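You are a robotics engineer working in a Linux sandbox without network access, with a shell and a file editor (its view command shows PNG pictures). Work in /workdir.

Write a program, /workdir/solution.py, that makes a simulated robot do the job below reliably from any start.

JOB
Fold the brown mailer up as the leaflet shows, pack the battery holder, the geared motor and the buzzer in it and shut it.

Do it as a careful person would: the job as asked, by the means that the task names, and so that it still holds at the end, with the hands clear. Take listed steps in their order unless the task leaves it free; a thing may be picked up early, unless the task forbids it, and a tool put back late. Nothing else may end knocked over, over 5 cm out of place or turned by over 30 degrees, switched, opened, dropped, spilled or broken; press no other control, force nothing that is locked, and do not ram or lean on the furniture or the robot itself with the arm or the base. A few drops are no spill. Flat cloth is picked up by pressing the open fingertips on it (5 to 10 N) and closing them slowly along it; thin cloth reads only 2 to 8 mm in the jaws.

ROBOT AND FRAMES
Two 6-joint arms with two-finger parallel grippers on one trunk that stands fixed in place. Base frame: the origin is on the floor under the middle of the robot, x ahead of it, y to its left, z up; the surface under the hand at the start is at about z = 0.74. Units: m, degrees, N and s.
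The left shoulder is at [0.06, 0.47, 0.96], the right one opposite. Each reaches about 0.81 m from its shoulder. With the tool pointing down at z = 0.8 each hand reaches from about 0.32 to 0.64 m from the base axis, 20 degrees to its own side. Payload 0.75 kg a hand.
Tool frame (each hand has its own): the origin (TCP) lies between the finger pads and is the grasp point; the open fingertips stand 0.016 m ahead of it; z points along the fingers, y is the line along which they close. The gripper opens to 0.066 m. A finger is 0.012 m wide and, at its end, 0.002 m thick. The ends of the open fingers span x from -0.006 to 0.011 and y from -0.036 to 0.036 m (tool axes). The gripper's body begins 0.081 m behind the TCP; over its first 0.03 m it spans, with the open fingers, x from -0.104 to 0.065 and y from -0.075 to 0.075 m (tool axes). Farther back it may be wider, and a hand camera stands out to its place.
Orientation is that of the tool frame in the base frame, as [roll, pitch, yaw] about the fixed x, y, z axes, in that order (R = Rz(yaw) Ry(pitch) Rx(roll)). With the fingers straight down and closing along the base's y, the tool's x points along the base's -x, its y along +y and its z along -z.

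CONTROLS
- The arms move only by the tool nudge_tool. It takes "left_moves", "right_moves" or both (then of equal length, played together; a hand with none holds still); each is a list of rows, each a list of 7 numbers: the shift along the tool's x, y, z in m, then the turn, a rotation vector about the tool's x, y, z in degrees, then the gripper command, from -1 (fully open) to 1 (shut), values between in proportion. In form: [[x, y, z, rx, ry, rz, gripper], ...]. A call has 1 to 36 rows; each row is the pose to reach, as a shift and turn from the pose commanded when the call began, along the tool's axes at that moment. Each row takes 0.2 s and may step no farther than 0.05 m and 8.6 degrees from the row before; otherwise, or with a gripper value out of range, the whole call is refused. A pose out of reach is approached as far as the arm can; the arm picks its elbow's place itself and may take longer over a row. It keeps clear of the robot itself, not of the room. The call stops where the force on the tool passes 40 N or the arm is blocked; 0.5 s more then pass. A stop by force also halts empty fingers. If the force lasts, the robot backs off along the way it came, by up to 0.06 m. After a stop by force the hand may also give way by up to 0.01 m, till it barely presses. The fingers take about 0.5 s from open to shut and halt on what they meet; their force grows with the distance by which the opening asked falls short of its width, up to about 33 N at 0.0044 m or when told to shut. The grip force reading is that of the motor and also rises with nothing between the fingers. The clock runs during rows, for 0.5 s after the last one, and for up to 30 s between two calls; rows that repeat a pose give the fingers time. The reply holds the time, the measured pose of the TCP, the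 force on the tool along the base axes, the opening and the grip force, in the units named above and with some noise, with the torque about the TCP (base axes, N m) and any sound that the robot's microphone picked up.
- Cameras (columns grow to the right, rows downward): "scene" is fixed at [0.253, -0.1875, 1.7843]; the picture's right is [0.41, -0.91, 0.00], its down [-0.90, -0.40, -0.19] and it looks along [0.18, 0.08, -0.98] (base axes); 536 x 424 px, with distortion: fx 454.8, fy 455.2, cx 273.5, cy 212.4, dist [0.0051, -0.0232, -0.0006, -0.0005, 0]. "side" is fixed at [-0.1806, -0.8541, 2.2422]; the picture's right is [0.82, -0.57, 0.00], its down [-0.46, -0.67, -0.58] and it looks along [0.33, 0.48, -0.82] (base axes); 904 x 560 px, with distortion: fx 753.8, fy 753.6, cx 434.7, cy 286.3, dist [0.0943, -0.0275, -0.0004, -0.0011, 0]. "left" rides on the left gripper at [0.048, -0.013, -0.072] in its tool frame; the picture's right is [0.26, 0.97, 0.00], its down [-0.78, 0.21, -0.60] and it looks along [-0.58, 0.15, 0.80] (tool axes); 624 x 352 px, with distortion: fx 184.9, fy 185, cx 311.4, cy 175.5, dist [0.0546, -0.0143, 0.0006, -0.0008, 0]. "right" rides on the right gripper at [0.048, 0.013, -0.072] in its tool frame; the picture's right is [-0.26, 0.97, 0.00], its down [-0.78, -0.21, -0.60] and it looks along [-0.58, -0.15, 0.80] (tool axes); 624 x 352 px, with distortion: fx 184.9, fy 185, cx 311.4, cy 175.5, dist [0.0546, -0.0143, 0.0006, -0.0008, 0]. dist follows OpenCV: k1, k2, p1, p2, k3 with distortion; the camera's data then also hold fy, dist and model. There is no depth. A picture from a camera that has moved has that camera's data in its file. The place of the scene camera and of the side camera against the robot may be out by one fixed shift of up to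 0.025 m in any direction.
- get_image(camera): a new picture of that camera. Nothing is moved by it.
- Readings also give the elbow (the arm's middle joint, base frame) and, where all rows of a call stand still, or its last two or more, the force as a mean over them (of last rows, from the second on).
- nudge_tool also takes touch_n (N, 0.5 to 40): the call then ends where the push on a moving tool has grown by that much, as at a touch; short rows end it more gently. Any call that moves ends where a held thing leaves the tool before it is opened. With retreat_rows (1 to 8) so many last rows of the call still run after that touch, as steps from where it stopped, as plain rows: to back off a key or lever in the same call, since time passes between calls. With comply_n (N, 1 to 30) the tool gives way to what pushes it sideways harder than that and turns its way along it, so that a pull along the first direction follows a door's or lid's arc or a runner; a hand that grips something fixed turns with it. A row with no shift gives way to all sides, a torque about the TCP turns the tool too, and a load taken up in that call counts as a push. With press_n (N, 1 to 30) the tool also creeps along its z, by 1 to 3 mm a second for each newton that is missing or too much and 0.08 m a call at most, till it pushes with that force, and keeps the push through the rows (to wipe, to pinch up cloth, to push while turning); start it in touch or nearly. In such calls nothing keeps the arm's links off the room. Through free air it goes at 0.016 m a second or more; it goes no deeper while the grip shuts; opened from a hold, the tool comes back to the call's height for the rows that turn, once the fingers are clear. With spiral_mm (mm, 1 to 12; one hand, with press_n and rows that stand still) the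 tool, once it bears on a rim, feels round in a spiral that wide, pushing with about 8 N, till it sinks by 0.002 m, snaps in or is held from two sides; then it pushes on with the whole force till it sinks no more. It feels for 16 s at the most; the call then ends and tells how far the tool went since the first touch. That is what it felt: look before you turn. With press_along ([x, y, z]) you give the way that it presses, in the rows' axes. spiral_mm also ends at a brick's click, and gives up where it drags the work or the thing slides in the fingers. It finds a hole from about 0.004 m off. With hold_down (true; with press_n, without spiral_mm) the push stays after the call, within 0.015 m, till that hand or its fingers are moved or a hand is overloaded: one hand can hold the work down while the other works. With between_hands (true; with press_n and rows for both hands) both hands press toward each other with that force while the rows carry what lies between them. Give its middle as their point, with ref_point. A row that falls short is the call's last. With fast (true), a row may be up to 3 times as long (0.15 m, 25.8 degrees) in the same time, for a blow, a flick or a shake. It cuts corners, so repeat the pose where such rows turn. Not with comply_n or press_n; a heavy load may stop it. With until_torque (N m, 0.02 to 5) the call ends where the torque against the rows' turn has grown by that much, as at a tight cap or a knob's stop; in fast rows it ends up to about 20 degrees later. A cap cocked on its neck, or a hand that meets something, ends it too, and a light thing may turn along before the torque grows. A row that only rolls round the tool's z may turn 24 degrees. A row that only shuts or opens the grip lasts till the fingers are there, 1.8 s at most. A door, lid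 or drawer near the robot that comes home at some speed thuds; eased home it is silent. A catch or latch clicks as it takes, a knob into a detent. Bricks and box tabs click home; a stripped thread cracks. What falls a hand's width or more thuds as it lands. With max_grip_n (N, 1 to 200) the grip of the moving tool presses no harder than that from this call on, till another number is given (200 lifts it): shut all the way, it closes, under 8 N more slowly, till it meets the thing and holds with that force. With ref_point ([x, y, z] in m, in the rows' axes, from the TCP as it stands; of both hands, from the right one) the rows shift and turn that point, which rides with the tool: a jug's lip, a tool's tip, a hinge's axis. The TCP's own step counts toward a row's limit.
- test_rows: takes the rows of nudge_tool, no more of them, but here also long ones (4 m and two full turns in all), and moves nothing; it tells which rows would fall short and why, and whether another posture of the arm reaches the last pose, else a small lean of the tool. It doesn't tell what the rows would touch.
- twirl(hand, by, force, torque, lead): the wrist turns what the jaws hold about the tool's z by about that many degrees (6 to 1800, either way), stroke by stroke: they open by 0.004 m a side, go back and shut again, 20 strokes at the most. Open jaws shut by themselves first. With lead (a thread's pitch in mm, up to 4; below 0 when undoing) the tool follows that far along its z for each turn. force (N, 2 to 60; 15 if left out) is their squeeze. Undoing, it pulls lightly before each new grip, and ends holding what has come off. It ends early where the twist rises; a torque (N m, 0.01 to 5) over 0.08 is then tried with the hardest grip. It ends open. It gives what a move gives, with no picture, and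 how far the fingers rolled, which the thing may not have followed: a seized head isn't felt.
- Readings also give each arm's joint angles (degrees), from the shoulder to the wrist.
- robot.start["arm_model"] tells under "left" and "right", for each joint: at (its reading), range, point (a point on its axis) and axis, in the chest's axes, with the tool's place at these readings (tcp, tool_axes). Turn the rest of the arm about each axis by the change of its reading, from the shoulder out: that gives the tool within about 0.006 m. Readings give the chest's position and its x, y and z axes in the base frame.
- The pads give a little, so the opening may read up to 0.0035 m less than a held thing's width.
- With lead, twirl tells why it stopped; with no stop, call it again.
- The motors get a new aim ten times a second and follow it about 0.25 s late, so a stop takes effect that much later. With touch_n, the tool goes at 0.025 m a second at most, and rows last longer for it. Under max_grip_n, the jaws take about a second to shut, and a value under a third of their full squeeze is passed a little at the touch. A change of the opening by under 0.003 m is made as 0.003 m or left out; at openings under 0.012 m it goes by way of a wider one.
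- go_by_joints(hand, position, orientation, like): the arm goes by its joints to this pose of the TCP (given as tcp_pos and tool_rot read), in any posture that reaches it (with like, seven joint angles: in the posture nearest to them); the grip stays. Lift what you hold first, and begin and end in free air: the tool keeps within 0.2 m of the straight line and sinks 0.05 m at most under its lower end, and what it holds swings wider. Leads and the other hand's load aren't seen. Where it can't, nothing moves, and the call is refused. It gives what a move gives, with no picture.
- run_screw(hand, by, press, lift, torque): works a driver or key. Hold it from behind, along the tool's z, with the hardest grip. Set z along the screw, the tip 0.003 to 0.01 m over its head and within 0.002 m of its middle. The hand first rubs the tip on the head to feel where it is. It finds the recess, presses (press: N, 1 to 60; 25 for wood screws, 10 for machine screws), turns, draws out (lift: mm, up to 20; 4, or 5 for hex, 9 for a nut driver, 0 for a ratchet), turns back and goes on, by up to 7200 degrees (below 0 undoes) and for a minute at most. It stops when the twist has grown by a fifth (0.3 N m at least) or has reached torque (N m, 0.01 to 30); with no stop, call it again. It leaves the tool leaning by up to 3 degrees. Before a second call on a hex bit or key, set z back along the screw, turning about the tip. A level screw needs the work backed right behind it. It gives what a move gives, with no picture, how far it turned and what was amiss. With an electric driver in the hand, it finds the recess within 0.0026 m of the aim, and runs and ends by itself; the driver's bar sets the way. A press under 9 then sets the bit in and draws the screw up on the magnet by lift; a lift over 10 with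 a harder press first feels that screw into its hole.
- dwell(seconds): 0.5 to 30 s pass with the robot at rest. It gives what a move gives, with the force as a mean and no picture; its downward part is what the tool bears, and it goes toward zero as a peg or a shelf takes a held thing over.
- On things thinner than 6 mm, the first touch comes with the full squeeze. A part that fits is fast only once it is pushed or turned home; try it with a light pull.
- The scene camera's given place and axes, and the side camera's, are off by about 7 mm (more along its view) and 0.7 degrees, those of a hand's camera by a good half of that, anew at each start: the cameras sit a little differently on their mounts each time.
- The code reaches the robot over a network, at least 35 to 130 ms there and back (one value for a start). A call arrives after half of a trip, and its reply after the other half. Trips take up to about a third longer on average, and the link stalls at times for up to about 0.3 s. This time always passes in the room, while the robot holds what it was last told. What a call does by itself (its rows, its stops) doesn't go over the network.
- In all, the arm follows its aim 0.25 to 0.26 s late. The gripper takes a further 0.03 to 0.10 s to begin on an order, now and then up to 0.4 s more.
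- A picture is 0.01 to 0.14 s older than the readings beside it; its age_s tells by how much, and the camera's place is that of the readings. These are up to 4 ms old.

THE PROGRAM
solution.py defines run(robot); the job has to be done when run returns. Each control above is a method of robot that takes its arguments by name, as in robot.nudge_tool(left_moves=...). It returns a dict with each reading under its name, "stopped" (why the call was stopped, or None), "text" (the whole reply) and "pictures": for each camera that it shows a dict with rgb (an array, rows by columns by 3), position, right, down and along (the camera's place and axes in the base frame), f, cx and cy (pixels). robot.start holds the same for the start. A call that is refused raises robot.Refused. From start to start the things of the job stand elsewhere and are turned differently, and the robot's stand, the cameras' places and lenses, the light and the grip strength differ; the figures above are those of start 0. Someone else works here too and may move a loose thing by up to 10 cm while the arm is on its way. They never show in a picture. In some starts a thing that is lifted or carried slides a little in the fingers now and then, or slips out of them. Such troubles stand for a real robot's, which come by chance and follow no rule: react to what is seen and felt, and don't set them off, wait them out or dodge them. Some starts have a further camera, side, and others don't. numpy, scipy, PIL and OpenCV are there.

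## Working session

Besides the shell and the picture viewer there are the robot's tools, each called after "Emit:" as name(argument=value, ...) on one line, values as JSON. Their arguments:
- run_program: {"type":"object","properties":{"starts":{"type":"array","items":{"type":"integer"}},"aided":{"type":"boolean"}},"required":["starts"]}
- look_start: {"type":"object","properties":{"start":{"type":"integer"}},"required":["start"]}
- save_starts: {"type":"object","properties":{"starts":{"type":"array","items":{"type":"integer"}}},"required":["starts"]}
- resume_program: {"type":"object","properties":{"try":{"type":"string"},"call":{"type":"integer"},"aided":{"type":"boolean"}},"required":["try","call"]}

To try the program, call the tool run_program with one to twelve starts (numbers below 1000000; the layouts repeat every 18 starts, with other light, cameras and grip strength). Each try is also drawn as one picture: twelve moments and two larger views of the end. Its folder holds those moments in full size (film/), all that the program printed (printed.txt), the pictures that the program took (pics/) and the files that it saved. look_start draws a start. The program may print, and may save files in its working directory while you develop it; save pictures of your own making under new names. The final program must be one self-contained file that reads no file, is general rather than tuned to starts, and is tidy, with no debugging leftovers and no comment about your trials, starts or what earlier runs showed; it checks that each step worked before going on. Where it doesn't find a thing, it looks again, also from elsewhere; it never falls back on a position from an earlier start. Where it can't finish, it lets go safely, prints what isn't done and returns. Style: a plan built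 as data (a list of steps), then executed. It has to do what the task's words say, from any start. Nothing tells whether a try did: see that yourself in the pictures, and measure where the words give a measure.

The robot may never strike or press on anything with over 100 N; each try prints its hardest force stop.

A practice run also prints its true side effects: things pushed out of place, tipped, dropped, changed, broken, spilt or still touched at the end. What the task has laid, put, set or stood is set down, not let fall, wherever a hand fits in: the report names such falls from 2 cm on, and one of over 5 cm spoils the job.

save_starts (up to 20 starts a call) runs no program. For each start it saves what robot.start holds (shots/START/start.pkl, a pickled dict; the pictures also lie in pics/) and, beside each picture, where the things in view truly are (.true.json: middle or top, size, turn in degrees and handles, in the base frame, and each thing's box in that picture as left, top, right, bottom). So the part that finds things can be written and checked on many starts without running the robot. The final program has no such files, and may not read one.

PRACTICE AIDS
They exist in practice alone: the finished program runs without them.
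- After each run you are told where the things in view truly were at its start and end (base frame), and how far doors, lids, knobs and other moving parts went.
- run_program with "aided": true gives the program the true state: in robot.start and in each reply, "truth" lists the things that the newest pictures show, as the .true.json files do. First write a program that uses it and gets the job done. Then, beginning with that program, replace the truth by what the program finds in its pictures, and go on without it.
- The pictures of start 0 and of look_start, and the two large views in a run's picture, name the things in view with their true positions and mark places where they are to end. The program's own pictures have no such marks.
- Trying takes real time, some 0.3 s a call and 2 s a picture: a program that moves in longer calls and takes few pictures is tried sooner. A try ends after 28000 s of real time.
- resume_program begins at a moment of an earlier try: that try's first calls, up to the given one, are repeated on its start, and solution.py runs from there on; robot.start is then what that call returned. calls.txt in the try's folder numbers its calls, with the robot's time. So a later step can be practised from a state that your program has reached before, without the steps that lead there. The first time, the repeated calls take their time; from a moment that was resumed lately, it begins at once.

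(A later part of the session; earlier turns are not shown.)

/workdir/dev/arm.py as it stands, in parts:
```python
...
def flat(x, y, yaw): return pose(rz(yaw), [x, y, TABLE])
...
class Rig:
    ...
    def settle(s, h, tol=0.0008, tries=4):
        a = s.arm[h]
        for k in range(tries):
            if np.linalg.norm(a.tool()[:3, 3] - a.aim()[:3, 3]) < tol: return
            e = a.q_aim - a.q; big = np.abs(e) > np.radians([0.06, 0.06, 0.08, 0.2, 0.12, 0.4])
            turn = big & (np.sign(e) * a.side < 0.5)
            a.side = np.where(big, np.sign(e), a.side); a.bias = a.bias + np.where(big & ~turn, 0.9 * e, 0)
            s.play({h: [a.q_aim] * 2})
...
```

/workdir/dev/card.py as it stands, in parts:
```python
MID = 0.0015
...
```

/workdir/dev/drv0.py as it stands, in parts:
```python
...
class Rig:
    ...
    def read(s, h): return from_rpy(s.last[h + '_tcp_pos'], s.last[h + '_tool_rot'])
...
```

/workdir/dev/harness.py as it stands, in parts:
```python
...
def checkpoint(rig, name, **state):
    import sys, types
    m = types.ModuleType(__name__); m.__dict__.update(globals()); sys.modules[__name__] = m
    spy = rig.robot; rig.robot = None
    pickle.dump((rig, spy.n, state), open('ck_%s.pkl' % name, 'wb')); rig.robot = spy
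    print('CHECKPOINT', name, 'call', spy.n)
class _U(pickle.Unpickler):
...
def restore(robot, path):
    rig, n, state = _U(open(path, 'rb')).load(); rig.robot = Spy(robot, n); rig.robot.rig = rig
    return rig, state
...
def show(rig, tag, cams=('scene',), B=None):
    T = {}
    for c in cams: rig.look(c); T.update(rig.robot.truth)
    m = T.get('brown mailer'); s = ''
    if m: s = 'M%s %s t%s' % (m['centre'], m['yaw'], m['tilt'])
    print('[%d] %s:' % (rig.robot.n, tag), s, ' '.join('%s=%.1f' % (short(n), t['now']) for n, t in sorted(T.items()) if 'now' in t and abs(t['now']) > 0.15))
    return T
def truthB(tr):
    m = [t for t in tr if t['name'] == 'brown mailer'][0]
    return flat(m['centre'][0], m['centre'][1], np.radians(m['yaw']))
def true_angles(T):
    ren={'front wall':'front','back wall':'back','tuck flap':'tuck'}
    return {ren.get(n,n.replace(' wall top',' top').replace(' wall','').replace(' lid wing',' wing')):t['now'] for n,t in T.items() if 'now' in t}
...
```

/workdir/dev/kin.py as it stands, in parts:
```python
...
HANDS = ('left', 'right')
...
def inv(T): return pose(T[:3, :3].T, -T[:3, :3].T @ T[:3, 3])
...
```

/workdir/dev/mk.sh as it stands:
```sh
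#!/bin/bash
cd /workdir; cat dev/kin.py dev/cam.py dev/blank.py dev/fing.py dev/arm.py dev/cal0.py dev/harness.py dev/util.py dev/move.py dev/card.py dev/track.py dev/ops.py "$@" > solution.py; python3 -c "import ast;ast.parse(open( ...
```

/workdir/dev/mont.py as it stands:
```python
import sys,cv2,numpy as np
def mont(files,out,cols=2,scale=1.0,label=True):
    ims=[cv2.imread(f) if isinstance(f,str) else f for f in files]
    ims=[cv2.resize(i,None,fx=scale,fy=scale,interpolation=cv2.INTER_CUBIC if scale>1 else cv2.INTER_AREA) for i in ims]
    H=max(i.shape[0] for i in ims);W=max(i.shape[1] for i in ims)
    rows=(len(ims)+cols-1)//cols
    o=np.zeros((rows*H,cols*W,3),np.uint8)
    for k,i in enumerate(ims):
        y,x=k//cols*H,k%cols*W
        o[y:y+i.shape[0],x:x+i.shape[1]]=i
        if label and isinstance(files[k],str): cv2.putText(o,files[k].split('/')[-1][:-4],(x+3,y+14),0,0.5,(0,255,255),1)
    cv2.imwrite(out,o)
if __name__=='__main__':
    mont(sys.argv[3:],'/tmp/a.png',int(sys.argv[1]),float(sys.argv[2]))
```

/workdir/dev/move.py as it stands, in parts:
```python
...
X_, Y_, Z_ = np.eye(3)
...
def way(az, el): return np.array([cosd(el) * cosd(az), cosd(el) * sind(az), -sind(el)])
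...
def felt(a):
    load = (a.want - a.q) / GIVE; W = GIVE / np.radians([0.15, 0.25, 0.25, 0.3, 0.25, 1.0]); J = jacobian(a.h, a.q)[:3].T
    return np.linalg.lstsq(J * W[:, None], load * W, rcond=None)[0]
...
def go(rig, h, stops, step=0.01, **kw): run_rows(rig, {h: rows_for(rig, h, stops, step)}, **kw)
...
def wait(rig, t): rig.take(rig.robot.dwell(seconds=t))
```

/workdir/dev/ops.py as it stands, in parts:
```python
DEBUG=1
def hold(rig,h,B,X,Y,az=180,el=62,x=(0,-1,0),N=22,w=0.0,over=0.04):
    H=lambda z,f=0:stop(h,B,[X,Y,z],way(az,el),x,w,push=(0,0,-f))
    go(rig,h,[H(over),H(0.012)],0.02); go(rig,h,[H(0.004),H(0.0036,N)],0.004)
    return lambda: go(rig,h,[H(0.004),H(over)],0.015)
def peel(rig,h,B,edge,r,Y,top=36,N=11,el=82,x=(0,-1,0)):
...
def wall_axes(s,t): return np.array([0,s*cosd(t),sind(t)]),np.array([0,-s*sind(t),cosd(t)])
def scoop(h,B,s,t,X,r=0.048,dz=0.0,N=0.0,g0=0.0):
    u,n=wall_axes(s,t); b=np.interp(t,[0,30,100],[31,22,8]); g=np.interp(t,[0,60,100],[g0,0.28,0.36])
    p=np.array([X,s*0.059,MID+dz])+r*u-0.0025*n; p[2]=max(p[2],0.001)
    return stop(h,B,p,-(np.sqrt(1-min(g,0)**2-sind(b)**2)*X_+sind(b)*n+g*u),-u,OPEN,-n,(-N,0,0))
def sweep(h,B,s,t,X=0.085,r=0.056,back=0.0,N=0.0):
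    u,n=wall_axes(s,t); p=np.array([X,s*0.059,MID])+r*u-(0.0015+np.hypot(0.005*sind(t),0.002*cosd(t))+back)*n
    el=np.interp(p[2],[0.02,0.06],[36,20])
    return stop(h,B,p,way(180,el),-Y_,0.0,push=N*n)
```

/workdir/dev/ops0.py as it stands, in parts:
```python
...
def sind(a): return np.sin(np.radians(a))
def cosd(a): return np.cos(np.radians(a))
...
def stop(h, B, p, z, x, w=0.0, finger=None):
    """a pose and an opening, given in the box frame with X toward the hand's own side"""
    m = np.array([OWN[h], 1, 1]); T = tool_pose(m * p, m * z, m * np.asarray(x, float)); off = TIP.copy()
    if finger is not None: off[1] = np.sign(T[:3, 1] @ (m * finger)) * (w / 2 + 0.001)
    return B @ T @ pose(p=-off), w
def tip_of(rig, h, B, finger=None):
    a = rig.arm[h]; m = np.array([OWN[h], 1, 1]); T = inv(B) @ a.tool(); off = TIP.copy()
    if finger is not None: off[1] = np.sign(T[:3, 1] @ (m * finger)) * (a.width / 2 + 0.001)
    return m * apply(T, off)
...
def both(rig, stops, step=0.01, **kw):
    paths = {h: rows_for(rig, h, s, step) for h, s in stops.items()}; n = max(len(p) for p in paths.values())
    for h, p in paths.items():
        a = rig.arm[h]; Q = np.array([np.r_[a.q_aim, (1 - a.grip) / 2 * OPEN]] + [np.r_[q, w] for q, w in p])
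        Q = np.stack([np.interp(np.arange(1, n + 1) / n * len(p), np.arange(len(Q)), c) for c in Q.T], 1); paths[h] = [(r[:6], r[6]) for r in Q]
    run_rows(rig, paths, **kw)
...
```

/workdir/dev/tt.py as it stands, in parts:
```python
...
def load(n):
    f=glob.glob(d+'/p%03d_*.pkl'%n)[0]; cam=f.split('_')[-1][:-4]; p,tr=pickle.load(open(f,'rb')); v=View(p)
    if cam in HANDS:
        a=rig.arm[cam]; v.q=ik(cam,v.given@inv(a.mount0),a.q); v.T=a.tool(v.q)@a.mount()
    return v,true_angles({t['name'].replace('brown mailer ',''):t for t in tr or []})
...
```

```bash
cd /workdir; cat dev/blank.py dev/fing.py dev/cal0.py dev/track.py dev/exp11.py dev/dry.py dev/lg.py dev/v.py
```

```text
HALF_OUTLINE = np.array([[12, -127], [95, -127], [95, -124.5], [124, -124], [148, -111.5], [148, -65], [148, -60], [165.5, -60], [166.3, -57], [240, -53], [240, 53], [166.3, 57], [165.5, 60], [148, 60], [148, 65], [148, 111.5], [124, 124], [100, 124.5], [100, 132.5], [113, 141], [128, 156], [144, 180], [144.3, 213], [87, 236], [81.5, 242], [81.5, 288], [77, 298], [66, 303], [0, 303]]) * 1e-3
NO_EDGE = (1, 5, 7, 9, 11, 13, 17, 23)
HALF_LINES = np.array([[0, -59, 88, -59], [0, 59, 88, 59], [0, 127, 80, 127], [0, 241, 76, 241], [95, -120, 95, -66], [95, 66, 95, 120], [87.5, 137, 87.5, 230], [98.3, -15, 98.3, 15],
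                       [90.5, 21, 90.5, 41], [90.5, -41, 90.5, -21], [100, 61, 143, 61], [100, -61, 143, -61]]) * 1e-3
def blank_marks(step=0.005):
    """points along the blank's outline (with outward normals) and along its dark lines"""
    P, N, K = [], [], []
    def add(a, b, sign, kind):
        n = int(np.linalg.norm(b - a) / step); t = unit(b - a)
        for k in range(n):
            P.append(a + (b - a) * (k + 0.5) / n); N.append(sign * np.array([t[1], -t[0]])); K.append(kind)
    for m in (1, -1):
        H = HALF_OUTLINE * [m, 1]
        for i in range(len(H) - 1):
            if i not in NO_EDGE: add(H[i], H[i + 1], m, i)
        add(np.array([0.24 * m, -0.018]), np.array([0.24 * m, 0.018]), m, 9)
        for i, l in enumerate(HALF_LINES * [m, 1, m, 1]): add(l[:2], l[2:], m, 100 + i)
    return np.array(P), np.array(N), np.array(K)
def brownness(rgb):
    f = cv2.GaussianBlur(rgb.astype(np.float32), (0, 0), 0.7)
    return (f[..., 0] - f[..., 2]) / (f.sum(-1) + 30), f.mean(-1)
def sample(img, uv):
    uv = uv.astype(np.float32)
    return cv2.remap(img, uv[..., 0], uv[..., 1], cv2.INTER_LINEAR, borderMode=cv2.BORDER_CONSTANT, borderValue=np.nan)
def peak(score, ss, reach):
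    k = np.clip(np.argmax(score * (1 - 0.3 * np.abs(ss) / (reach + 1)), 1), 1, len(ss) - 2); i = np.arange(len(k))
    a0, a1, a2 = score[i, k - 1], score[i, k], score[i, k + 1]
    ok = (a0 > 0) & (a2 > 0) & (a1 >= a0) & (a1 >= a2)
    return ss[k] + 0.5 * (ss[1] - ss[0]) * (a0 - a2) / np.minimum(a0 - 2 * a1 + a2, -1e-6), np.where(ok, a1, 0)
def find_marks(v, C, reach, feat, marks):
    """C: camera pose in the blank's frame; returns model points, picture normals and found pixels"""
    br, lum = feat; EP, EN, K = marks; line = K >= 100
    z = np.where((((C[:2, 3] - EP) * EN).sum(1) > 0) & ~line, 0.0, 0.003)
    P = np.c_[EP, z]; X = apply(inv(C), P); uv = v.pixel(X)
    t = v.project(P + 0.001 * np.c_[-EN[:, 1], EN[:, 0], 0 * z], C) - uv; t /= np.linalg.norm(t, axis=1)[:, None] + 1e-9
    n = np.c_[t[:, 1], -t[:, 0]]; mm = (n * (v.project(P + 0.001 * np.c_[EN, 0 * z], C) - uv)).sum(1)
    n *= np.sign(mm)[:, None]; mm = np.abs(mm)
    ss = np.arange(-reach, reach + 0.01, 0.5); G = uv[:, None] + ss[None, :, None] * n[:, None]; N = n[:, None]; Tn = t[:, None]
    floor = 0.4 * np.percentile(lum, 85)
    step = sample(br, G - 1.5 * N) - sample(br, G + 1.5 * N)
    clear = np.minimum(sample(lum, G - 3.5 * N), sample(lum, G + 3.5 * N)) > floor
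    d1, a1 = peak(np.where(clear & np.isfinite(step), step, -1), ss, reach)
    W = np.clip(4 * mm, 2.5, 12)[:, None, None] * N
    L = lambda G: (sample(lum, G) + sample(lum, G + 2 * Tn) + sample(lum, G - 2 * Tn)) / 3
    la, lb, lc = L(G - W), L(G + W), (L(G) + L(G + 0.2 * W) + L(G - 0.2 * W)) / 3
    ridge = 1 - 2 * lc / (la + lb + 1)
    clear = (np.minimum(la, lb) > floor) & (np.abs(la - lb) < 0.2 * la) & (np.minimum(sample(br, G - W), sample(br, G + W)) > 0.6 * np.percentile(br, 95))
    d2, a2 = peak(np.where(clear & np.isfinite(ridge), ridge, -1), ss, reach)
    ok = np.where(line, (a2 > 0.035) & (mm > 0.35), a1 > 0.05) & (X[:, 2] > 0.02) & (np.hypot(X[:, 0], X[:, 1]) < 2.05 * X[:, 2])
    return P[ok], n[ok], (uv + np.where(line, d2, d1)[:, None] * n)[ok], np.nonzero(ok)[0], mm[ok]
def register(v, C0, reaches=(24, 16, 10, 6, 4, 3, 3), prior=(0.01, 0.06), marks=None):
    feat = brownness(v.rgb); marks = marks or blank_marks(); x = np.zeros(6); W = np.repeat(1 / np.array(prior), 3)
    for reach in reaches:
        P, n, uv, idx, mm = find_marks(v, C0 @ exp6(x), reach, feat, marks)
        if len(P) < 10: return None
        res = lambda x: ((v.project(P, C0 @ exp6(x)) - uv) * n).sum(1)
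        for it in range(4):
            r = res(x); J = np.stack([(res(x + e) - r) / 1e-5 for e in 1e-5 * np.eye(6)], 1)
            sc = np.hypot(max(reach / 5, 0.5), 0.3 * mm); w = 1 / (1 + (r / sc) ** 2) / sc ** 2 / 3
            H = J.T @ (J * w[:, None]); x = x - np.linalg.solve(H + np.diag(W ** 2), J.T @ (w * r) + W ** 2 * x)
    r = res(x)
    return dict(C=C0 @ exp6(x), H=H, r=r, P=P, n=n, uv=uv, idx=idx, x=x, mm=mm)
TIP_A, TIP_B = np.array([0.0083, 0.0019, 0.0153]), np.array([-0.0014, 0.0, 0.0153])
def finger_marks(width):
    """points on the fingers' outline in the tool frame, the outline's direction there and a point inside"""
    da, db, ex = np.array([0.2, 0.44, -1]), np.array([-0.35, 0.1, -1]), np.array([1., 0, 0])
    steps = np.arange(0.003, 0.03, 0.003)
    lines = [(TIP_A + t * da, da) for t in steps] + [(TIP_B + t * db, db) for t in steps] + [(TIP_B + t * ex, ex) for t in (0.0025, 0.004, 0.0055, 0.007)]
    inside = (TIP_A + TIP_B + 0.02 * (da + db)) / 2
    P = np.array([(p + [0, width / 2, 0]) * [1, s, 1] for s in (1, -1) for p, d in lines])
    D = np.array([d * [1, s, 1] for s in (1, -1) for p, d in lines])
    I = np.array([(inside + [0, width / 2, 0]) * [1, s, 1] for s in (1, -1) for p, d in lines])
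    return P, D, I
def find_fingers(v, M, width, reach):
    P, D, I = finger_marks(width); uv = v.project(P, M); t = v.project(P + 0.001 * D, M) - uv
    n = np.c_[t[:, 1], -t[:, 0]] / np.linalg.norm(t, axis=1)[:, None]; n *= np.sign((n * (uv - v.project(I, M))).sum(1))[:, None]
    lum = cv2.GaussianBlur(v.rgb.mean(-1).astype(np.float32), (0, 0), 0.6); bright = np.percentile(lum, 85)
    ss = np.arange(-reach, reach + 0.01, 0.5); N = n[:, None]; G = uv[:, None] + ss[None, :, None] * N
    step = (sample(lum, G + N) - sample(lum, G - N)) / bright
    clear = (sample(lum, G - 2.5 * N) < 0.45 * bright) & (sample(lum, G + 2.5 * N) > 0.55 * bright)
    d, a = peak(np.where(clear & np.isfinite(step), step, -1), ss, reach); ok = a > 0.12
    return P[ok], n[ok], (uv + d[:, None] * n)[ok]
def solve(res, x, sigma, x0, scale, rounds=4):
    """robust least squares with a Gaussian prior; returns the solution and its information matrix"""
    W = 1 / np.asarray(sigma, float) ** 2
    for k in range(rounds):
        r = res(x)
        if k % 2 == 0: J = np.stack([(res(x + e) - r) / 1e-6 for e in 1e-6 * np.eye(len(x))], 1)
        w = 1 / (1 + (r / scale) ** 2); H = J.T @ (J * w[:, None])
        x = x - np.linalg.solve(H + np.diag(W), J.T @ (w * r) + W * (x - x0))
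    return x, H
SIDE = {'left': 1, 'right': -1}
def park_q(rig, h): return rig.arm[h].joints(tool_pose([0.3, 0.47 * SIDE[h], 1.05], [0, 0, -1], [-1, 0, 0]), np.radians([0, 0, 100, 0, 80, 0]))
LOOKS = [(10, 90, 0, 0.02, 0.08), (40, 60, 50, 0.06, 0.08), (50, 100, 100, 0.0, 0.1), (15, 130, 60, 0.0, 0.02), (45, 110, -20, 0.08, 0.06), (40, 25, -50, 0.1, 0.06), (15, 0, -80, 0.04, 0.08), (50, 70, 0, 0.0, 0.03)]
def look_pose(rig, h, B, tilt, az, roll, ahead, aside):
    a = rig.arm[h]; sg = SIDE[h]; t, az, roll = np.radians([tilt, -sg * az, -sg * roll])
    R = rz(az) @ ry(-t) @ rz(-az) @ rz(roll) @ np.diag([-1., 1, -1])
    d = R @ unit([-0.3, 0, 0.95]); spot = B[:3, 3] + [ahead, sg * aside, 0]
    p = spot - d * 0.18 / max(-d[2], 0.7) - R @ a.mount0[:3, 3]; p[2] = max(p[2], TABLE + 0.09); p[0] = max(p[0], 0.3)
    for k in range(30):
        q = a.joints(pose(R, p), np.radians([-sg * 40, 20, 80, 0, 70, 0]))
        if q is not None and (q > Q_LO + 0.1).all() and (q < Q_HI - 0.1).all() and q[2] > 0.5: return q
        p[:2] += 0.015 * unit((SHOULDER[h] - p)[:2])
def fit_fingers(a, v):
    x = a.x[6:12].copy()
    for reach in (24, 16, 10, 6, 3):
        P, n, uv = find_fingers(v, a.mount0 @ exp6(x), a.width, reach)
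        if len(P) < 8: return
        x, H = solve(lambda x: ((v.project(P, a.mount0 @ exp6(x)) - uv) * n).sum(1), x, CAL_SIGMA[6:12], np.zeros(6), reach / 4)
    r = ((v.project(P, a.mount0 @ exp6(x)) - uv) * n).sum(1)
    if 0: print('fingers', len(P), np.abs(r).max().round(2), (x[:3] * 1e3).round(1), np.degrees(x[3:]).round(2))
    if (np.abs(r) < 0.7).sum() >= 36 and len(a.fingers) < 2: a.fingers.append((v, P, n, uv)); a.x[6:12] = x
def survey(rig, B):
    views = []; arms = [rig.arm[h] for h in HANDS]
    for h in HANDS: rig.jump(h, park_q(rig, h))
    for h in HANDS:
        for spec in LOOKS:
            q = look_pose(rig, h, B, *spec); a = rig.arm[h]
            rig.play({h: rig.swing(h, q) + [q] * 2}); v = rig.look(h)
            if len(a.fingers) < 2: fit_fingers(a, v); v.T = a.tool(v.q) @ a.mount()
            f = register(v, inv(B) @ v.T)
            good = 0 if f is None else (np.abs(f['r']) < 1.2).sum()
            if 0: print(h, np.degrees(q).round(), good, len(f['r']), (f['x'][:3] * 1e3).round(1), np.degrees(f['x'][3:]).round(1))
            if good >= 60 and good > 0.75 * len(f['r']):
                views.append((h, v.q, f['C'], whiten(f['H'])))
                if len(views) % 2: B, r = calibrate(arms, B, views)
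        rig.play({h: rig.swing(h, park_q(rig, h))})
    B, r = calibrate(arms, B, views)
    print('res', r.std().round(2), np.abs(r).max().round(1), B[:2, 3], np.degrees(np.arctan2(B[1, 0], B[0, 0])))
    for a in arms[:0]: print((a.x.reshape(6, 3) * np.array([1e3, 57.3, 1e3, 57.3, 57.3, 57.3])[:, None]).round(1).ravel())
    return B
NAMES = list(PANELS); HINGES = NAMES[1:]
def lineage(name): return [name] + lineage(PANELS[name][0]) if name != 'base' else []
CARRIES = np.array([[j in lineage(n) for j in HINGES] for n in NAMES])
def card_marks(step=0.005):
    """points along the panels' outlines and dark lines: panel, place in the flat blank, normal, and the crease that a line marks"""
    out = []
    def add(name, a, b, line):
        n = int(np.linalg.norm(b - a) / step); t = unit(b - a)
        out.extend((NAMES.index(name), *(a + (b - a) * (k + 0.5) / n), t[1], -t[0], line) for k in range(n))
    for name, (parent, at, axis, outline) in PANELS.items():
        for a, b in zip(outline, np.roll(outline, -1, 0)): add(name, a, b, -1)
        if parent and 'top' not in name and 'inner' not in name:
            ends = outline[np.abs(np.cross(np.c_[outline, 0 * outline[:, 0] + MID] - at, axis)[:, 2]) < 1e-4]; a, b = ends[0], ends[-1]
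            add(name, a + (b - a) * (0.36 if 'outer' in name else 0.06), b + (a - b) * (0.36 if 'outer' in name else 0.06), NAMES.index(name))
    for x in (-0.0905, 0.0905):
        for y in (-0.041, 0.021): add('base', np.array([x, y]), np.array([x, y + 0.0201]), 0)
    out = np.array(out); tab = (np.abs(out[:, 1]) > 0.239) & (np.abs(out[:, 2]) > 0.018); out = out[~tab]
    return out[:, 0].astype(int), out[:, 1:3], out[:, 3:5], out[:, 5].astype(int)
MARKS = card_marks()
LABEL = np.full((700, 700), -1, np.int16)
for i, name in enumerate(NAMES): cv2.fillPoly(LABEL, [np.round((PANELS[name][3] * 1e3 + 350) * 8).astype(np.int32)], i, shift=3)
def cast(F, eye, D):
    """the nearest panel along each ray, and how many ray lengths away it is"""
    first = np.full(len(D), -1); near = np.full(len(D), np.inf)
    for i, T in enumerate(F):
        o = (eye - T[:3, 3]) @ T[:3, :3]; d = D @ T[:3, :3]; t = (MID - o[2]) / (d[:, 2] + 1e-12)
        k = np.clip(np.round((o[:2] + t[:, None] * d[:, :2]) * 1e3 + 350), 0, 699).astype(int)
        hit = (LABEL[k[:, 1], k[:, 0]] == i) & (t > 0) & (t < near); first[hit] = i; near[hit] = t[hit]
    return first, near
def placed(B, angles): return np.array([B @ T for T in frames(angles).values()])
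def moved(F, panel, p): return np.einsum('nij,nj->ni', F[panel, :3, :3], p) + F[panel, :3, 3]
def find_card(v, T, F, angles, reach):
    """seeks each visible mark of the card near its expected pixel; T is the camera's pose"""
    if not hasattr(v, 'feat'): v.feat = brownness(v.rgb)
    br, lum = v.feat; panel, p, normal, line = MARKS; eye = T[:3, 3]; zero = 0 * p[:, 0]
    e = np.einsum('nji,nj->ni', F[panel, :3, :3], eye - F[panel, :3, 3]) - np.c_[p, zero + MID]
    far = ((e[:, :2] * normal).sum(1) > 0) & (line < 0)
    p = np.c_[p, np.where((e[:, 2] > 0) != far, 2 * MID, 0)]; P = moved(F, panel, p); X = apply(inv(T), P); uv = v.pixel(X)
    flat_line = np.array([abs(angles.get(n, 0)) < 12 for n in NAMES] + [True])[line] & ((line < 0) | (e[:, 2] > 0))
    ok = flat_line & (X[:, 2] > 0.02) & (np.hypot(X[:, 0], X[:, 1]) < 2.0 * X[:, 2]) & (uv > 4).all(1) & (uv < [v.w - 5, v.h - 5]).all(1)
    ok &= np.abs(e[:, 2]) > 0.1 * np.linalg.norm(e, axis=1)
    if not ok.any(): return None
    panel, p, normal, line, P, uv = (a[ok] for a in (panel, p, normal, line, P, uv)); zero = 0 * p[:, 0]
    t = v.project(moved(F, panel, p + 0.001 * np.c_[-normal[:, 1], normal[:, 0], zero]), T) - uv; t /= np.linalg.norm(t, axis=1)[:, None] + 1e-9
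    n = np.c_[t[:, 1], -t[:, 0]]; mm = (n * (v.project(moved(F, panel, p + 0.001 * np.c_[normal, zero]), T) - uv)).sum(1); n *= np.sign(mm)[:, None]
    scale = v.f[0] * 0.001 / np.linalg.norm(P - eye, axis=1); off = (2.5 + 2.5 * scale)[:, None] * n
    (inside, _), (outside, depth) = (cast(F, eye, v.rays(uv + k * off) @ T[:3, :3].T) for k in (-1, 1))
    bent = np.abs((F[panel, :3, 2] * F[outside, :3, 2]).sum(1)) < 0.9
    is_line, is_rim = (line >= 0) & (outside >= 0) & ~bent, (line < 0) & (outside < 0)
    is_step = (line < 0) & (outside >= 0) & bent & (depth > apply(inv(T), P)[:, 2] + 0.012)
    reach = max(reach * np.median(scale), 2.0); ss = np.arange(-round(reach), round(reach) + 0.01, 0.5); N, Tn = n[:, None], t[:, None]; G = uv[:, None] + ss[None, :, None] * N
    floor = 0.3 * np.percentile(lum, 85); brown = 0.55 * np.percentile(br, 97)
    L = lambda G: (sample(lum, G) + sample(lum, G + 2 * Tn) + sample(lum, G - 2 * Tn)) / 3
    rim = np.where(np.minimum(sample(lum, G - 3.5 * N), sample(lum, G + 3.5 * N)) > floor, sample(br, G - 1.5 * N) - sample(br, G + 1.5 * N), -1) / 0.05
    W = np.clip(4 * np.abs(mm), 2.5, 12)[:, None, None] * N
    la, lb, lc = L(G - W), L(G + W), (L(G) + L(G + 0.2 * W) + L(G - 0.2 * W)) / 3
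    on_card = (np.minimum(la, lb) > floor) & (np.minimum(sample(br, G - W), sample(br, G + W)) > brown)
    ridge = np.where(on_card & (np.abs(la - lb) < 0.2 * la) & (np.abs(mm) > 0.35)[:, None], 1 - 2 * lc / (la + lb + 1), -1) / 0.035
    step = np.where(on_card, np.abs(np.log((L(G - 1.5 * N) + 1) / (L(G + 1.5 * N) + 1))), -1) / 0.08
    score = np.where(is_line[:, None], ridge, np.where(is_rim[:, None], rim, step))
    d, height = peak(np.where(np.isfinite(score), score, -1), ss, reach)
    seen = (inside == panel) & (is_line | is_rim | is_step); ok = seen & (height > 1)
    lit = seen & (sample(lum, (uv - off)[None])[0] > floor) & (sample(lum, (uv + off)[None])[0] > floor)
    return dict(panel=panel[ok], p=p[ok], n=n[ok], uv=(uv + d[:, None] * n)[ok], sigma=np.hypot(0.5, np.where(is_step, 1.2, 0.3) * scale)[ok], reach=reach, expected=np.bincount(panel[lit], minlength=len(NAMES)))
def fit_card(views, B, angles, loose=None, reaches=(14, 9, 6, 4, 3), place=(0.01, 0.04), shake=(0.0007, 0.005)):
    """fits the box's place and its crease angles to the pictures; loose gives the spread, in degrees, of the uncertain creases"""
    a0 = np.array([angles.get(j, 0.0) for j in HINGES]); H = len(HINGES)
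    sigma = np.r_[place[0], place[0], place[1], np.radians([(loose or {}).get(j, 1.5 if abs(angles.get(j, 0)) > 3 else 0.3) for j in HINGES]), np.tile(np.repeat(shake, 3), len(views))]
    x = np.zeros(len(sigma)); W = 1 / sigma ** 2
    def state(x):
        Bx = B @ pose(rz(x[2]), [x[0], x[1], 0]); ax = dict(zip(HINGES, a0 + np.degrees(x[3:3 + H])))
        return Bx, ax, placed(Bx, ax), [B @ exp6(d) @ inv(B) @ v.T for v, d in zip(views, x[3 + H:].reshape(-1, 6))]
    for reach in reaches:
        Bx, ax, F, cams = state(x); found = [find_card(v, T, F, ax, reach) for v, T in zip(views, cams)]
        for it in range(3):
            Bx, ax, F, cams = state(x); info = np.zeros((len(x), len(x))); grad = np.zeros(len(x)); good = np.zeros(len(NAMES), int); expected = 0 * good
            axes = np.array([F[i + 1, :3, :3] @ PANELS[j][2] for i, j in enumerate(HINGES)]); pins = np.array([apply(F[i + 1], PANELS[j][1]) for i, j in enumerate(HINGES)])
            for k, (v, T, f) in enumerate(zip(views, cams, found)):
                if f is None: continue
                P = moved(F, f['panel'], f['p']); miss = lambda P: ((v.project(P, T) - f['uv']) * f['n']).sum(1); r = miss(P)
                g = np.stack([(miss(P + e) - r) / 1e-5 for e in 1e-5 * np.eye(3)], 1); J = np.zeros((len(P), len(x)))
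                J[:, :2] = g @ B[:3, :2]; J[:, 2] = np.cross(P - Bx[:3, 3], g)[:, 2]
                J[:, 3:3 + H] = (np.cross(P[:, None] - pins, g[:, None]) * axes).sum(2) * CARRIES[f['panel']]
                J[:, 3 + H + 6 * k:9 + H + 6 * k] = -np.c_[g @ B[:3, :3], np.cross(P - B[:3, 3], g) @ B[:3, :3]]
                s = np.maximum(f['sigma'], f['reach'] / 5); w = 1 / (1 + (r / s) ** 2) / s ** 2 / 3
                info += J.T @ (J * w[:, None]); grad += J.T @ (w * r)
                good += np.bincount(f['panel'][np.abs(r) < 2.2 * f['sigma']], minlength=len(NAMES)); expected += f['expected']
            x = x - np.linalg.solve(info + np.diag(W), grad + W * x)
    Bx, ax, F, cams = state(x); spread = np.sqrt(np.diag(np.linalg.inv(info + np.diag(W))))
    return dict(B=Bx, angles=ax, cams=cams, found=found, good=dict(zip(NAMES, good)), expected=dict(zip(NAMES, expected)), shift=x[:3], place=spread[:3], spread=dict(zip(HINGES, np.degrees(spread[3:]))), info=info)
def run(robot):
    spy=Spy(robot); rig=Rig(spy); spy.rig=rig
    B=survey(rig,truthB(robot.start['truth']))
    x=[0,-1,0]
    S=lambda h,B,hh,X=0.135:stop(h,B,[X,0,hh],way(180,66),x)
    G=flat(0.335,0,-np.pi/2)
    fly(rig,{h:S(h,B,0.08) for h in HANDS})
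    for k in range(2):
        both(rig,{h:[S(h,B,0.012)] for h in HANDS},0.02)
        both(rig,{h:[S(h,B,-0.002)] for h in HANDS},0.003)
        mid=lambda t:flat(*(B[:2,3]*(1-t)+G[:2,3]*t),np.arctan2(B[1,0],B[0,0])*(1-t)-np.pi/2*t)
        both(rig,{h:[S(h,mid(t),-0.002) for t in (0.25,0.5,0.75,1)] for h in HANDS},0.006)
        both(rig,{h:[S(h,G,0.012),S(h,G,0.06)] for h in HANDS},0.01)
        B=relocate(rig,'left',G);B=relocate(rig,'left',B)
    h='left'; o='right'; out=np.array([1.,0,0])
    H=lambda z:stop(o,B,[0.06,-0.07,z],way(180,70),x)
    go(rig,o,[H(0.05),H(0.012)],0.02); go(rig,o,[H(-0.005)],0.003)
    E=lambda X,Z,el=62,Y=-0.08,w=OPEN:stop(h,B,[X,Y,Z],way(180,el),x,w,out)
    A=lambda r,t,el=62,w=OPEN,dz=0:E(0.095+r*cosd(t),0.0008+dz+r*sind(t),el,w=w)
    go(rig,h,[E(0.16,0.03),E(0.16,0.012)],0.02); B=relocate(rig,h,B)
    for k in range(4):
        go(rig,h,[E(0.153,0.0008,62)],0.003); rig.settle(h,0.0005)
        go(rig,h,[E(0.143,0.0008,62)],0.003); p=tip_of(rig,h,B,out)*1e3
        go(rig,h,[A(0.048,t) for t in (10,20,30,40)],0.004); T=show(rig,'up %s %s'%(p,tip_of(rig,h,B,out)*1e3),(h,))
        if T['left front ear']['now']>25: break
        go(rig,h,[A(0.065,40),E(0.16,0.012)],0.01)
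    for top,hold in ((150,0),(150,30)):
        go(rig,h,[A(0.04,t,62,dz=0.001) for t in np.linspace(40,top,8)],0.012); a=show(rig,'',(h,)) if hold==0 else 0
        for k in range(hold//30): rig.take(rig.robot.dwell(seconds=30))
        go(rig,h,[A(0.04,t,62) for t in np.linspace(top,top*0.35,8)],0.012); show(rig,'free after %d %d'%(top,hold),(h,))
# offline dry run of solution.py: joint ranges and clearances per call
import sys,os,io
os.chdir('/tmp'); G={'__name__':'sol'}; exec(open('/workdir/solution.py').read(),G); np=G['np']
class Fake:
    start={}; Refused=Exception
class DSpy:
    def __init__(s,robot,n=0): s.n=n; s.truth={}; s.Refused=Exception
    def __getattr__(s,name):
        if name.startswith('__'): raise AttributeError(name)
        def f(**kw): s.n+=1; return dict(stopped=None,text='')
        return f
G['Spy']=DSpy
def take(s,r):
    s.reply=r
    for a in s.arm.values(): a.q=a.q_aim.copy(); a.width=(1-a.grip)/2*0.066
G['Rig'].take=take; G['Rig'].look=lambda s,c:None
G['relocate']=lambda rig,h,B,*a,**k:B
G['show']=lambda rig,tag,*a,**k:print('[%d]'%rig.robot.n,tag.split('[')[0]) or {}
G['checkpoint']=lambda *a,**k:None
rr=G['run_rows']
def run_rows(rig,paths,**kw):
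    if '-v' in sys.argv:
        for h,p in paths.items():
            q=np.degrees(p[:,:6]); print('   %d %s n%d'%(rig.robot.n+1,h[0],len(p)),q[-1].round().astype(int),'q5min %.0f'%np.abs(q[:,4]).min())
    rr(rig,paths,**kw)
G['run_rows']=run_rows
G['run'](Fake())
# usage: lg.py RUN ck hand [finger +1/-1/0] : tip aim vs read per nudge call in own-side box coords
import sys,glob,os
d=sorted(glob.glob('/workdir/runs/'+sys.argv[1]+'*'))[-1]
exec(open('/workdir/solution.py').read())
class F: start={}; Refused=None
rig,st=restore(F(),glob.glob('/workdir/runs/'+sys.argv[2])[0]); B=st['B']; h=sys.argv[3]; a=rig.arm[h]; m=np.array([OWN[h],1,1]); w=float(sys.argv[4])
last=None
for i,l in enumerate(pickle.load(open(d+'/log.pkl','rb'))):
    l=l[h]
    if last is not None and np.allclose(last,l['cmd']): continue
    last=l['cmd']; q=ik(h,from_rpy(l['pos'],l['rot']),q_read(h,l['q']))
    def tip(q):
        T=inv(B)@a.tool(q); off=TIP.copy(); off[1]=np.sign(T[:3,1]@(m*X_))*w*1e-3; return m*apply(T,off)*1e3
    print(l.get('n',i),'aim',tip(l['aim']),'is',tip(q),'F',l['f'])
# usage: v.py RUNPREFIX cols scale n1 n2 ... (call numbers; a-b for range)
import sys,glob,pickle,os;sys.path.insert(0,'/workdir/dev')
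from mont import *
if os.path.exists('/tmp/a.png'): os.remove('/tmp/a.png')
d=sorted(glob.glob('/workdir/runs/'+sys.argv[1]+'*'))[-1]; ims=[]
for a in sys.argv[4:]:
    cam=''
    if ':' in a: a,cam=a.split(':')
    r=a.split('-')
    for n in range(int(r[0]),int(r[-1])+1):
        for f in glob.glob(d+'/p%03d_%s*.pkl'%(n,cam)):
            p,_=pickle.load(open(f,'rb')); im=p['rgb'][...,::-1].copy()
            if 'side' in f or 'scene' in f:
                X=np.array([0.36,0,0.8])-p['position']; u=p['f']*np.array([X@p['right'],X@p['down']])/(X@p['along'])+[p['cx'],p['cy']]
                k=1.25*p['f']/(X@p['along'])/500; im=cv2.warpAffine(im,np.array([[k*.64,0,u[0]-312*k*.64],[0,k*.64,u[1]-176*k*.64]]),(624,352),flags=cv2.WARP_INVERSE_MAP|cv2.INTER_CUBIC)
                im=(255*(im/255.)**0.8).astype(np.uint8)
            cv2.putText(im,f.split('/')[-1][1:-4],(3,18),0,0.7,(0,0,255),2); ims.append(im)
mont(ims,'/tmp/a.png',int(sys.argv[2]),float(sys.argv[3]))
```

View /workdir/start0/pics/000_side.png

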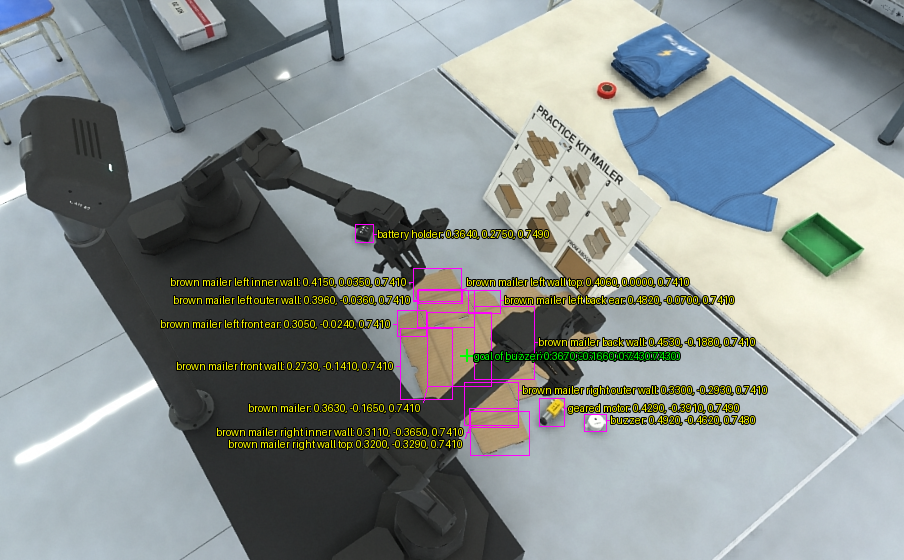

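```bash
cd /workdir; python3 dev/v.py 024 2 0.8 89 97 98 78; python3 - <<E
import json
for t in json.load(open('shots/14/pics/000_scene.true.json')) if __import__('os').path.exists('shots/14/pics/000_scene.true.json') else []: print(t)
E
ls shots/14 shots/14/pics
```

```text
time_s
things
shots/14:
pics
start.pkl

shots/14/pics:
000_left.json
000_left.png
000_left.true.json
000_right.json
000_right.png
000_right.true.json
000_scene.json
000_scene.png
000_scene.true.json
000_side.json
000_side.png
000_side.true.json
```

View /tmp/a.png

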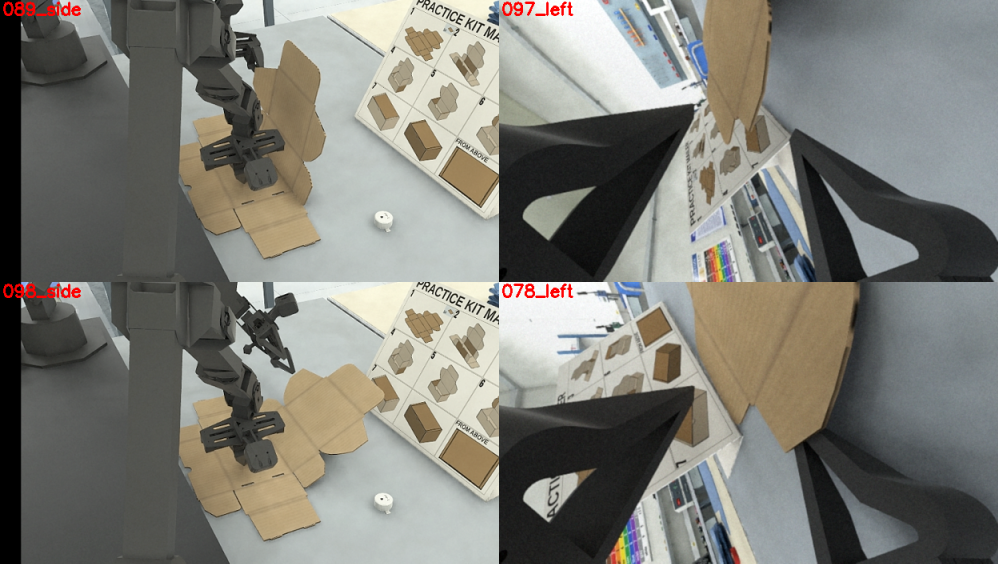

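```bash
cd /workdir
cat >> dev/harness.py <<'E'
def gauge(rig):
    if not hasattr(rig,'G'):
        import json
        _,_,st=_U(open('/workdir/runs/005_start14/ck_cal.pkl','rb')).load()
        rig.G=st['B']@inv(truthB(json.load(open('/workdir/shots/14/pics/000_scene.true.json'))['things']))
    return rig.G
def cheat(rig,tag,cams=('side',)):
    T=show(rig,tag,cams)
    if 'brown mailer' in T: rig.B=gauge(rig)@truthB(T.values()); rig.ang={**getattr(rig,'ang',{}),**true_angles(T)}
    return T
def state(rig,h,finger=None): return '%s F%s'%(tip_of(rig,h,rig.B,finger)*1e3,felt(rig.arm[h]))
E
cat >> dev/ops.py <<'E'
def stand(h,B,X,Y,z,N=0.0,lean=0.0,x=-Y_):
    return stop(h,B,[X,Y,z],-cosd(lean)*Z_+sind(lean)*x,x,OPEN,push=(0,0,-N))
def pin(rig,h,X,Y,N=24,over=0.04,**kw):
    S=lambda z,N=0:stand(h,rig.B,X,Y,z,N,**kw)
    go(rig,h,[S(over),S(0.012)],0.02); go(rig,h,[S(0.004),S(0.0034,N)],0.004)
    return lambda: go(rig,h,[S(0.004),S(over)],0.015)
def heading(B): return np.arctan2(B[1,0],B[0,0])
def drag(rig,h,G,Y=0.0):
    B=rig.B; up=pin(rig,h,0,Y,12)
    mid=lambda t:flat(*(B[:2,3]*(1-t)+G[:2,3]*t),heading(B)*(1-t)+heading(G)*t)
    go(rig,h,[stand(h,mid(t),0,Y,0.0034,12) for t in (0.25,0.5,0.75,1)],0.008); rig.B=G; up()
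def lookout(h,B): return stop(h,B,[0.14,-0.05,0.13],way(180,62),-Y_,OPEN)
E
cat > dev/exp17.py <<'E'
def run(robot):
    global DEBUG; DEBUG=0
    rig,st=restore(robot,'/workdir/runs/024_start14/ck_ph1.pkl'); rig.B=B=st['B']
    h='left'; o='right'
    go(rig,h,[stop(h,B,[0.22,0.1,0.1],way(180,45),-Y_,OPEN),stop(h,B,[0.22,-0.03,0.1],way(180,62),-Y_,OPEN)],0.03)
    go(rig,o,[stop(o,B,[0.03,-0.018,z],way(180,76),-X_) for z in (0.004,0.05)],0.015)
    cheat(rig,'start')
    drag(rig,o,flat(0.385,0,-np.pi/2)); cheat(rig,'dragged')
    up=hold(rig,o,rig.B,0.015,-0.088); peel(rig,h,rig.B,0.148,0.053,-0.088); up(); cheat(rig,'peeled')
    checkpoint(rig,'ear')
    up=pin(rig,o,0,-0.015,lean=8); cheat(rig,'pinned '+state(rig,o)); B=rig.B
    L=lambda t,X,dz=0,N=0:scoop(h,B,-1,t,X,0.048,dz,N)
    go(rig,h,[L(0,0.17,0.05),L(0,0.164,0.012)],0.02); go(rig,h,[L(0,0.157)],0.005); settle(rig,h)
    go(rig,h,[L(0,0.1),L(0,0.095,0,4)],0.006)
    for t in (20,50,80,100):
        go(rig,h,[L(t-10,0.095,0,4),L(t,0.095,0,4)],0.006); show(rig,'%d '%t+state(rig,h,-wall_axes(-1,t)[1]),('side',))
    go(rig,h,[L(t,0.097) for t in (80,60,40)]+[L(40,0.17)],0.015); up(); cheat(rig,'free')
    checkpoint(rig,'f1')
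    up=pin(rig,o,0,0.021,lean=8); B=rig.B; t0=rig.ang.get('front',45) if hasattr(rig,'ang') else 45
    W=lambda t,**k:sweep(h,B,-1,t,**k)
    go(rig,h,[W(t0-14,X=0.165),W(t0-14)],0.015)
    for t in (60,90,120,150):
        go(rig,h,[W(t-15,N=3),W(t,N=5)],0.008); show(rig,'%d '%t+state(rig,h),('side',))
    wait(rig,30); go(rig,h,[W(t) for t in (135,120,100,80)]+[W(80,X=0.17)],0.015); up()
    both(rig,{k:[lookout(k,B)] for k in HANDS},0.03); cheat(rig,'done',('left','right','side'))
    checkpoint(rig,'f2')
E
dev/mk.sh dev/exp17.py; python3 dev/dry.py
```

```text
[100] start
[104] dragged
[114] peeled
[116] pinned Traceback (most recent call last):
  File "/workdir/dev/dry.py", line 27, in <module>
    G['run'](Fake())
    ~~~~~~~~^^^^^^^^
  File "<string>", line 650, in run
  File "<string>", line 458, in go
  File "<string>", line 437, in rows_for
sol.Trouble: the left hand cannot reach its aim [ -56.3   13.5  142.1  177.3   18.9 -138.6]
```

```bash
cd /workdir; python3 dev/dry.py -v 2>&1 | tail -22; cat dev/exp15.py
```

```text
   105 r n8 [ 56  37 101  39  20  18] q5min 20
   106 r n8 [ 56  38 101  40  19  16] q5min 19
   107 l n8 [-53  30 109  -7  34 -48] q5min 31
   108 l n2 [-53  31 109  -7  33 -48] q5min 33
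   109 l n4 [-54  31 108  -7  33 -49] q5min 33
   110 l n2 [-54  31 108  -7  33 -49] q5min 33
   111 l n1 [-54  31 108  -7  33 -49] q5min 33
   112 l n10 [-55  28 105  -6  38 -51] q5min 33
   113 l n8 [-54  23 107  -5  42 -50] q5min 38
   114 r n9 [ 57  33 102  34  23  24] q5min 19
[114] peeled
   115 r n8 [55 63 43  5 76 49] q5min 31
   116 r n9 [55 63 43  5 75 49] q5min 75
[116] pinned 
Traceback (most recent call last):
  File "/workdir/dev/dry.py", line 27, in <module>
    G['run'](Fake())
    ~~~~~~~~^^^^^^^^
  File "<string>", line 650, in run
  File "<string>", line 458, in go
  File "<string>", line 437, in rows_for
sol.Trouble: the left hand cannot reach its aim [ -56.3   13.5  142.1  177.3   18.9 -138.6]
def run(robot):
    rig,st=restore(robot,'/workdir/runs/020_start14/ck_peeled.pkl'); B=st['B']
    h='left'; o='right'; s=1
    go(rig,h,[scoop(h,B,s,0,0.17,dz=0.05),scoop(h,B,s,0,0.16,dz=0.012)],0.02); go(rig,h,[scoop(h,B,s,0,0.155)],0.005); settle(rig,h)
    tip=lambda t:tip_of(rig,h,B,-wall_axes(s,t)[1])*1e3
    go(rig,h,[scoop(h,B,s,0,0.097),scoop(h,B,s,0,0.095,N=4)],0.006); show(rig,'under %s'%tip(0),(h,'side'))
    for t in (8,16,30):
        go(rig,h,[scoop(h,B,s,t,0.095,N=4)],0.004); show(rig,'in %s'%tip(t),(h,))
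    go(rig,h,[scoop(h,B,s,t,0.093,N=2) for t in (45,60)],0.01); show(rig,'60 %s'%tip(60),(h,'side'))
    go(rig,h,[scoop(h,B,s,t,0.092,N=2) for t in (75,90)],0.01); show(rig,'90 %s'%tip(90),(h,'side'))
    go(rig,h,[scoop(h,B,s,t,0.092) for t in (75,60,45,30)]+[scoop(h,B,s,25,0.17),scoop(h,B,s,25,0.19,dz=0.03)],0.015); show(rig,'free',(h,'side'))
    checkpoint(rig,'ph1',B=B)
```

```bash
cd /workdir; cat >> dev/ops.py <<'E'
def shove(h,B,s,t,X,r=0.052,w=OPEN,el=32,N=0.0,inward=0.0,dz=0.0):
    """the lower finger, coming from the side, behind a front (s=-1) or back wall that stands at t degrees"""
    u,n=wall_axes(s,t); p=np.array([X,s*0.059,MID+dz])+r*u-(0.0015+0.005*abs(sind(t))+0.001*abs(cosd(t)))*n; p[2]=max(p[2],0.001)
    return stop(h,B,p,way(180,el),-Y_,w,-Z_,N*n-inward*X_)
E
python3 - <<'E'
s=open('/workdir/dev/exp17.py').read()
a=s.index("    up=pin(rig,o,0,-0.015")
s=s[:a]+'''    up=pin(rig,o,0,-0.008,lean=8); cheat(rig,'pinned '+state(rig,o)); B=rig.B
    L=lambda t,X,**k:shove(h,B,-1,t,X,**k)
    go(rig,h,[L(0,0.17,dz=0.05),L(0,0.164,dz=0.012)],0.02); go(rig,h,[L(0,0.157)],0.005); settle(rig,h)
    go(rig,h,[L(0,0.1),L(0,0.095,inward=4)],0.006)
    for t in (20,50,80):
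        go(rig,h,[L(t-10,0.095,inward=4,N=3),L(t,0.095,inward=4,N=5)],0.006); show(rig,'%d '%t+state(rig,h,-Z_),('side',))
    go(rig,h,[L(t,0.097) for t in (60,40,25)]+[L(25,0.16)],0.015); up(); cheat(rig,'free')
    checkpoint(rig,'f1')
    up=pin(rig,o,-0.01,0.021,lean=8); B=rig.B; t0=rig.ang.get('front',33) if hasattr(rig,'ang') else 33
    W=lambda t,X=0.085,**k:shove(h,B,-1,t,X,0.055,0.02,np.interp(t,[20,60,120,150],[34,24,24,30]),**k)
    go(rig,h,[W(t0-12,0.16),W(t0-12)],0.015)
    for t in (60,90,120,150):
        go(rig,h,[W(t-15,N=4),W(t,N=5)],0.008); show(rig,'%d '%t+state(rig,h,-Z_),('side',))
    wait(rig,30); go(rig,h,[W(t) for t in (135,120,100,80)]+[W(80,X=0.17)],0.015); up()
    go(rig,o,[lookout(o,B)],0.03); go(rig,h,[lookout(h,B)],0.03); cheat(rig,'done',('left','right','side'))
    checkpoint(rig,'f2')
'''
open('/workdir/dev/exp17.py','w').write(s)
E
dev/mk.sh dev/exp17.py; python3 dev/dry.py -v | tail -32
```

```text
[100] start
   101 r n21 [61 51 67 -2 59 61] q5min 39
   102 r n6 [61 51 67 -2 58 61] q5min 58
   103 r n12 [56 60 49 -2 68 52] q5min 59
   104 r n7 [56 57 48 -2 72 52] q5min 68
[104] dragged
   105 r n8 [ 56  37 101  39  20  18] q5min 20
   106 r n8 [ 56  38 101  40  19  16] q5min 19
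   107 l n8 [-53  30 109  -7  34 -48] q5min 31
   108 l n2 [-53  31 109  -7  33 -48] q5min 33
   109 l n4 [-54  31 108  -7  33 -49] q5min 33
   110 l n2 [-54  31 108  -7  33 -49] q5min 33
   111 l n1 [-54  31 108  -7  33 -49] q5min 33
   112 l n10 [-55  28 105  -6  38 -51] q5min 33
   113 l n8 [-54  23 107  -5  42 -50] q5min 38
   114 r n9 [ 57  33 102  34  23  24] q5min 19
[114] peeled
   115 r n8 [54 64 40  5 77 49] q5min 31
   116 r n9 [54 65 40  5 77 49] q5min 77
[116] pinned 
   117 l n12 [ -33   30  139 -115   51   77] q5min 24
   118 l n3 [ -35   33  138 -117   51   78] q5min 51
   119 l n12 [ -44   34  129 -123   46   73] q5min 46
   120 l n4 [ -44   32  130 -121   44   70] q5min 44
[120] 20 
   121 l n5 [ -43   28  129 -115   43   64] q5min 43
[121] 50 
   122 l n5 [ -40   27  125 -108   42   57] q5min 42
[122] 80 
   123 l n10 [ -34   28  139 -114   49   74] q5min 42
   124 r n10 [54 62 40  5 81 49] q5min 77
[124] freeTraceback (most recent call last):
  File "/workdir/dev/dry.py", line 27, in <module>
    G['run'](Fake())
    ~~~~~~~~^^^^^^^^
  File "<string>", line 660, in run
  File "<string>", line 630, in pin
  File "<string>", line 458, in go
  File "<string>", line 437, in rows_for
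sol.Trouble: the right hand cannot reach its aim None
```

```bash
cd /workdir; sed -i 's/flat(0.385,0,-np.pi\/2)/flat(0.385,-0.06,-np.pi\/2)/; s/up=hold(rig,o,rig.B,0.015,-0.088)/up=hold(rig,o,rig.B,0.015,-0.088,el=72)/' dev/exp17.py; dev/mk.sh dev/exp17.py; python3 dev/dry.py -v | tail -32 | grep -v ' 1[01][0-9] l'
```

```text
[114] peeled
   115 r n7 [50 52 66  5 65 44] q5min 36
   116 r n9 [50 52 66  5 64 44] q5min 64
[116] pinned 
   120 l n4 [ -51   35  120 -123   39   64] q5min 39
[120] 20 
   121 l n5 [ -50   32  119 -117   37   58] q5min 37
[121] 50 
   122 l n5 [ -47   31  116 -110   37   51] q5min 36
[122] 80 
   123 l n10 [ -43   31  131 -120   45   69] q5min 37
   124 r n10 [50 49 65  5 68 44] q5min 64
[124] free
   125 r n4 [49 58 53  4 72 43] q5min 71
   126 r n9 [49 59 53  4 71 43] q5min 71
   127 l n8 [ -52   37  120 -124   38   66] q5min 38
   128 l n5 [ -47   37  120 -125   49   68] q5min 40
[128] 60 
   129 l n4 [ -44   37  116 -118   48   63] q5min 48
[129] 90 
   130 l n4 [ -41   40  111 -113   48   59] q5min 47
[130] 120 
   131 l n4 [ -40   42  105 -104   42   51] q5min 42
[131] 150 
   133 l n13 [ -34   33  130 -114   55   71] q5min 43
   134 r n10 [49 55 53  4 75 44] q5min 71
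   135 r n7 [ 32   7 123  35  38   2] q5min 38
   136 l n8 [-46  18 105 -29  38 -27] q5min 30
[136] done
```

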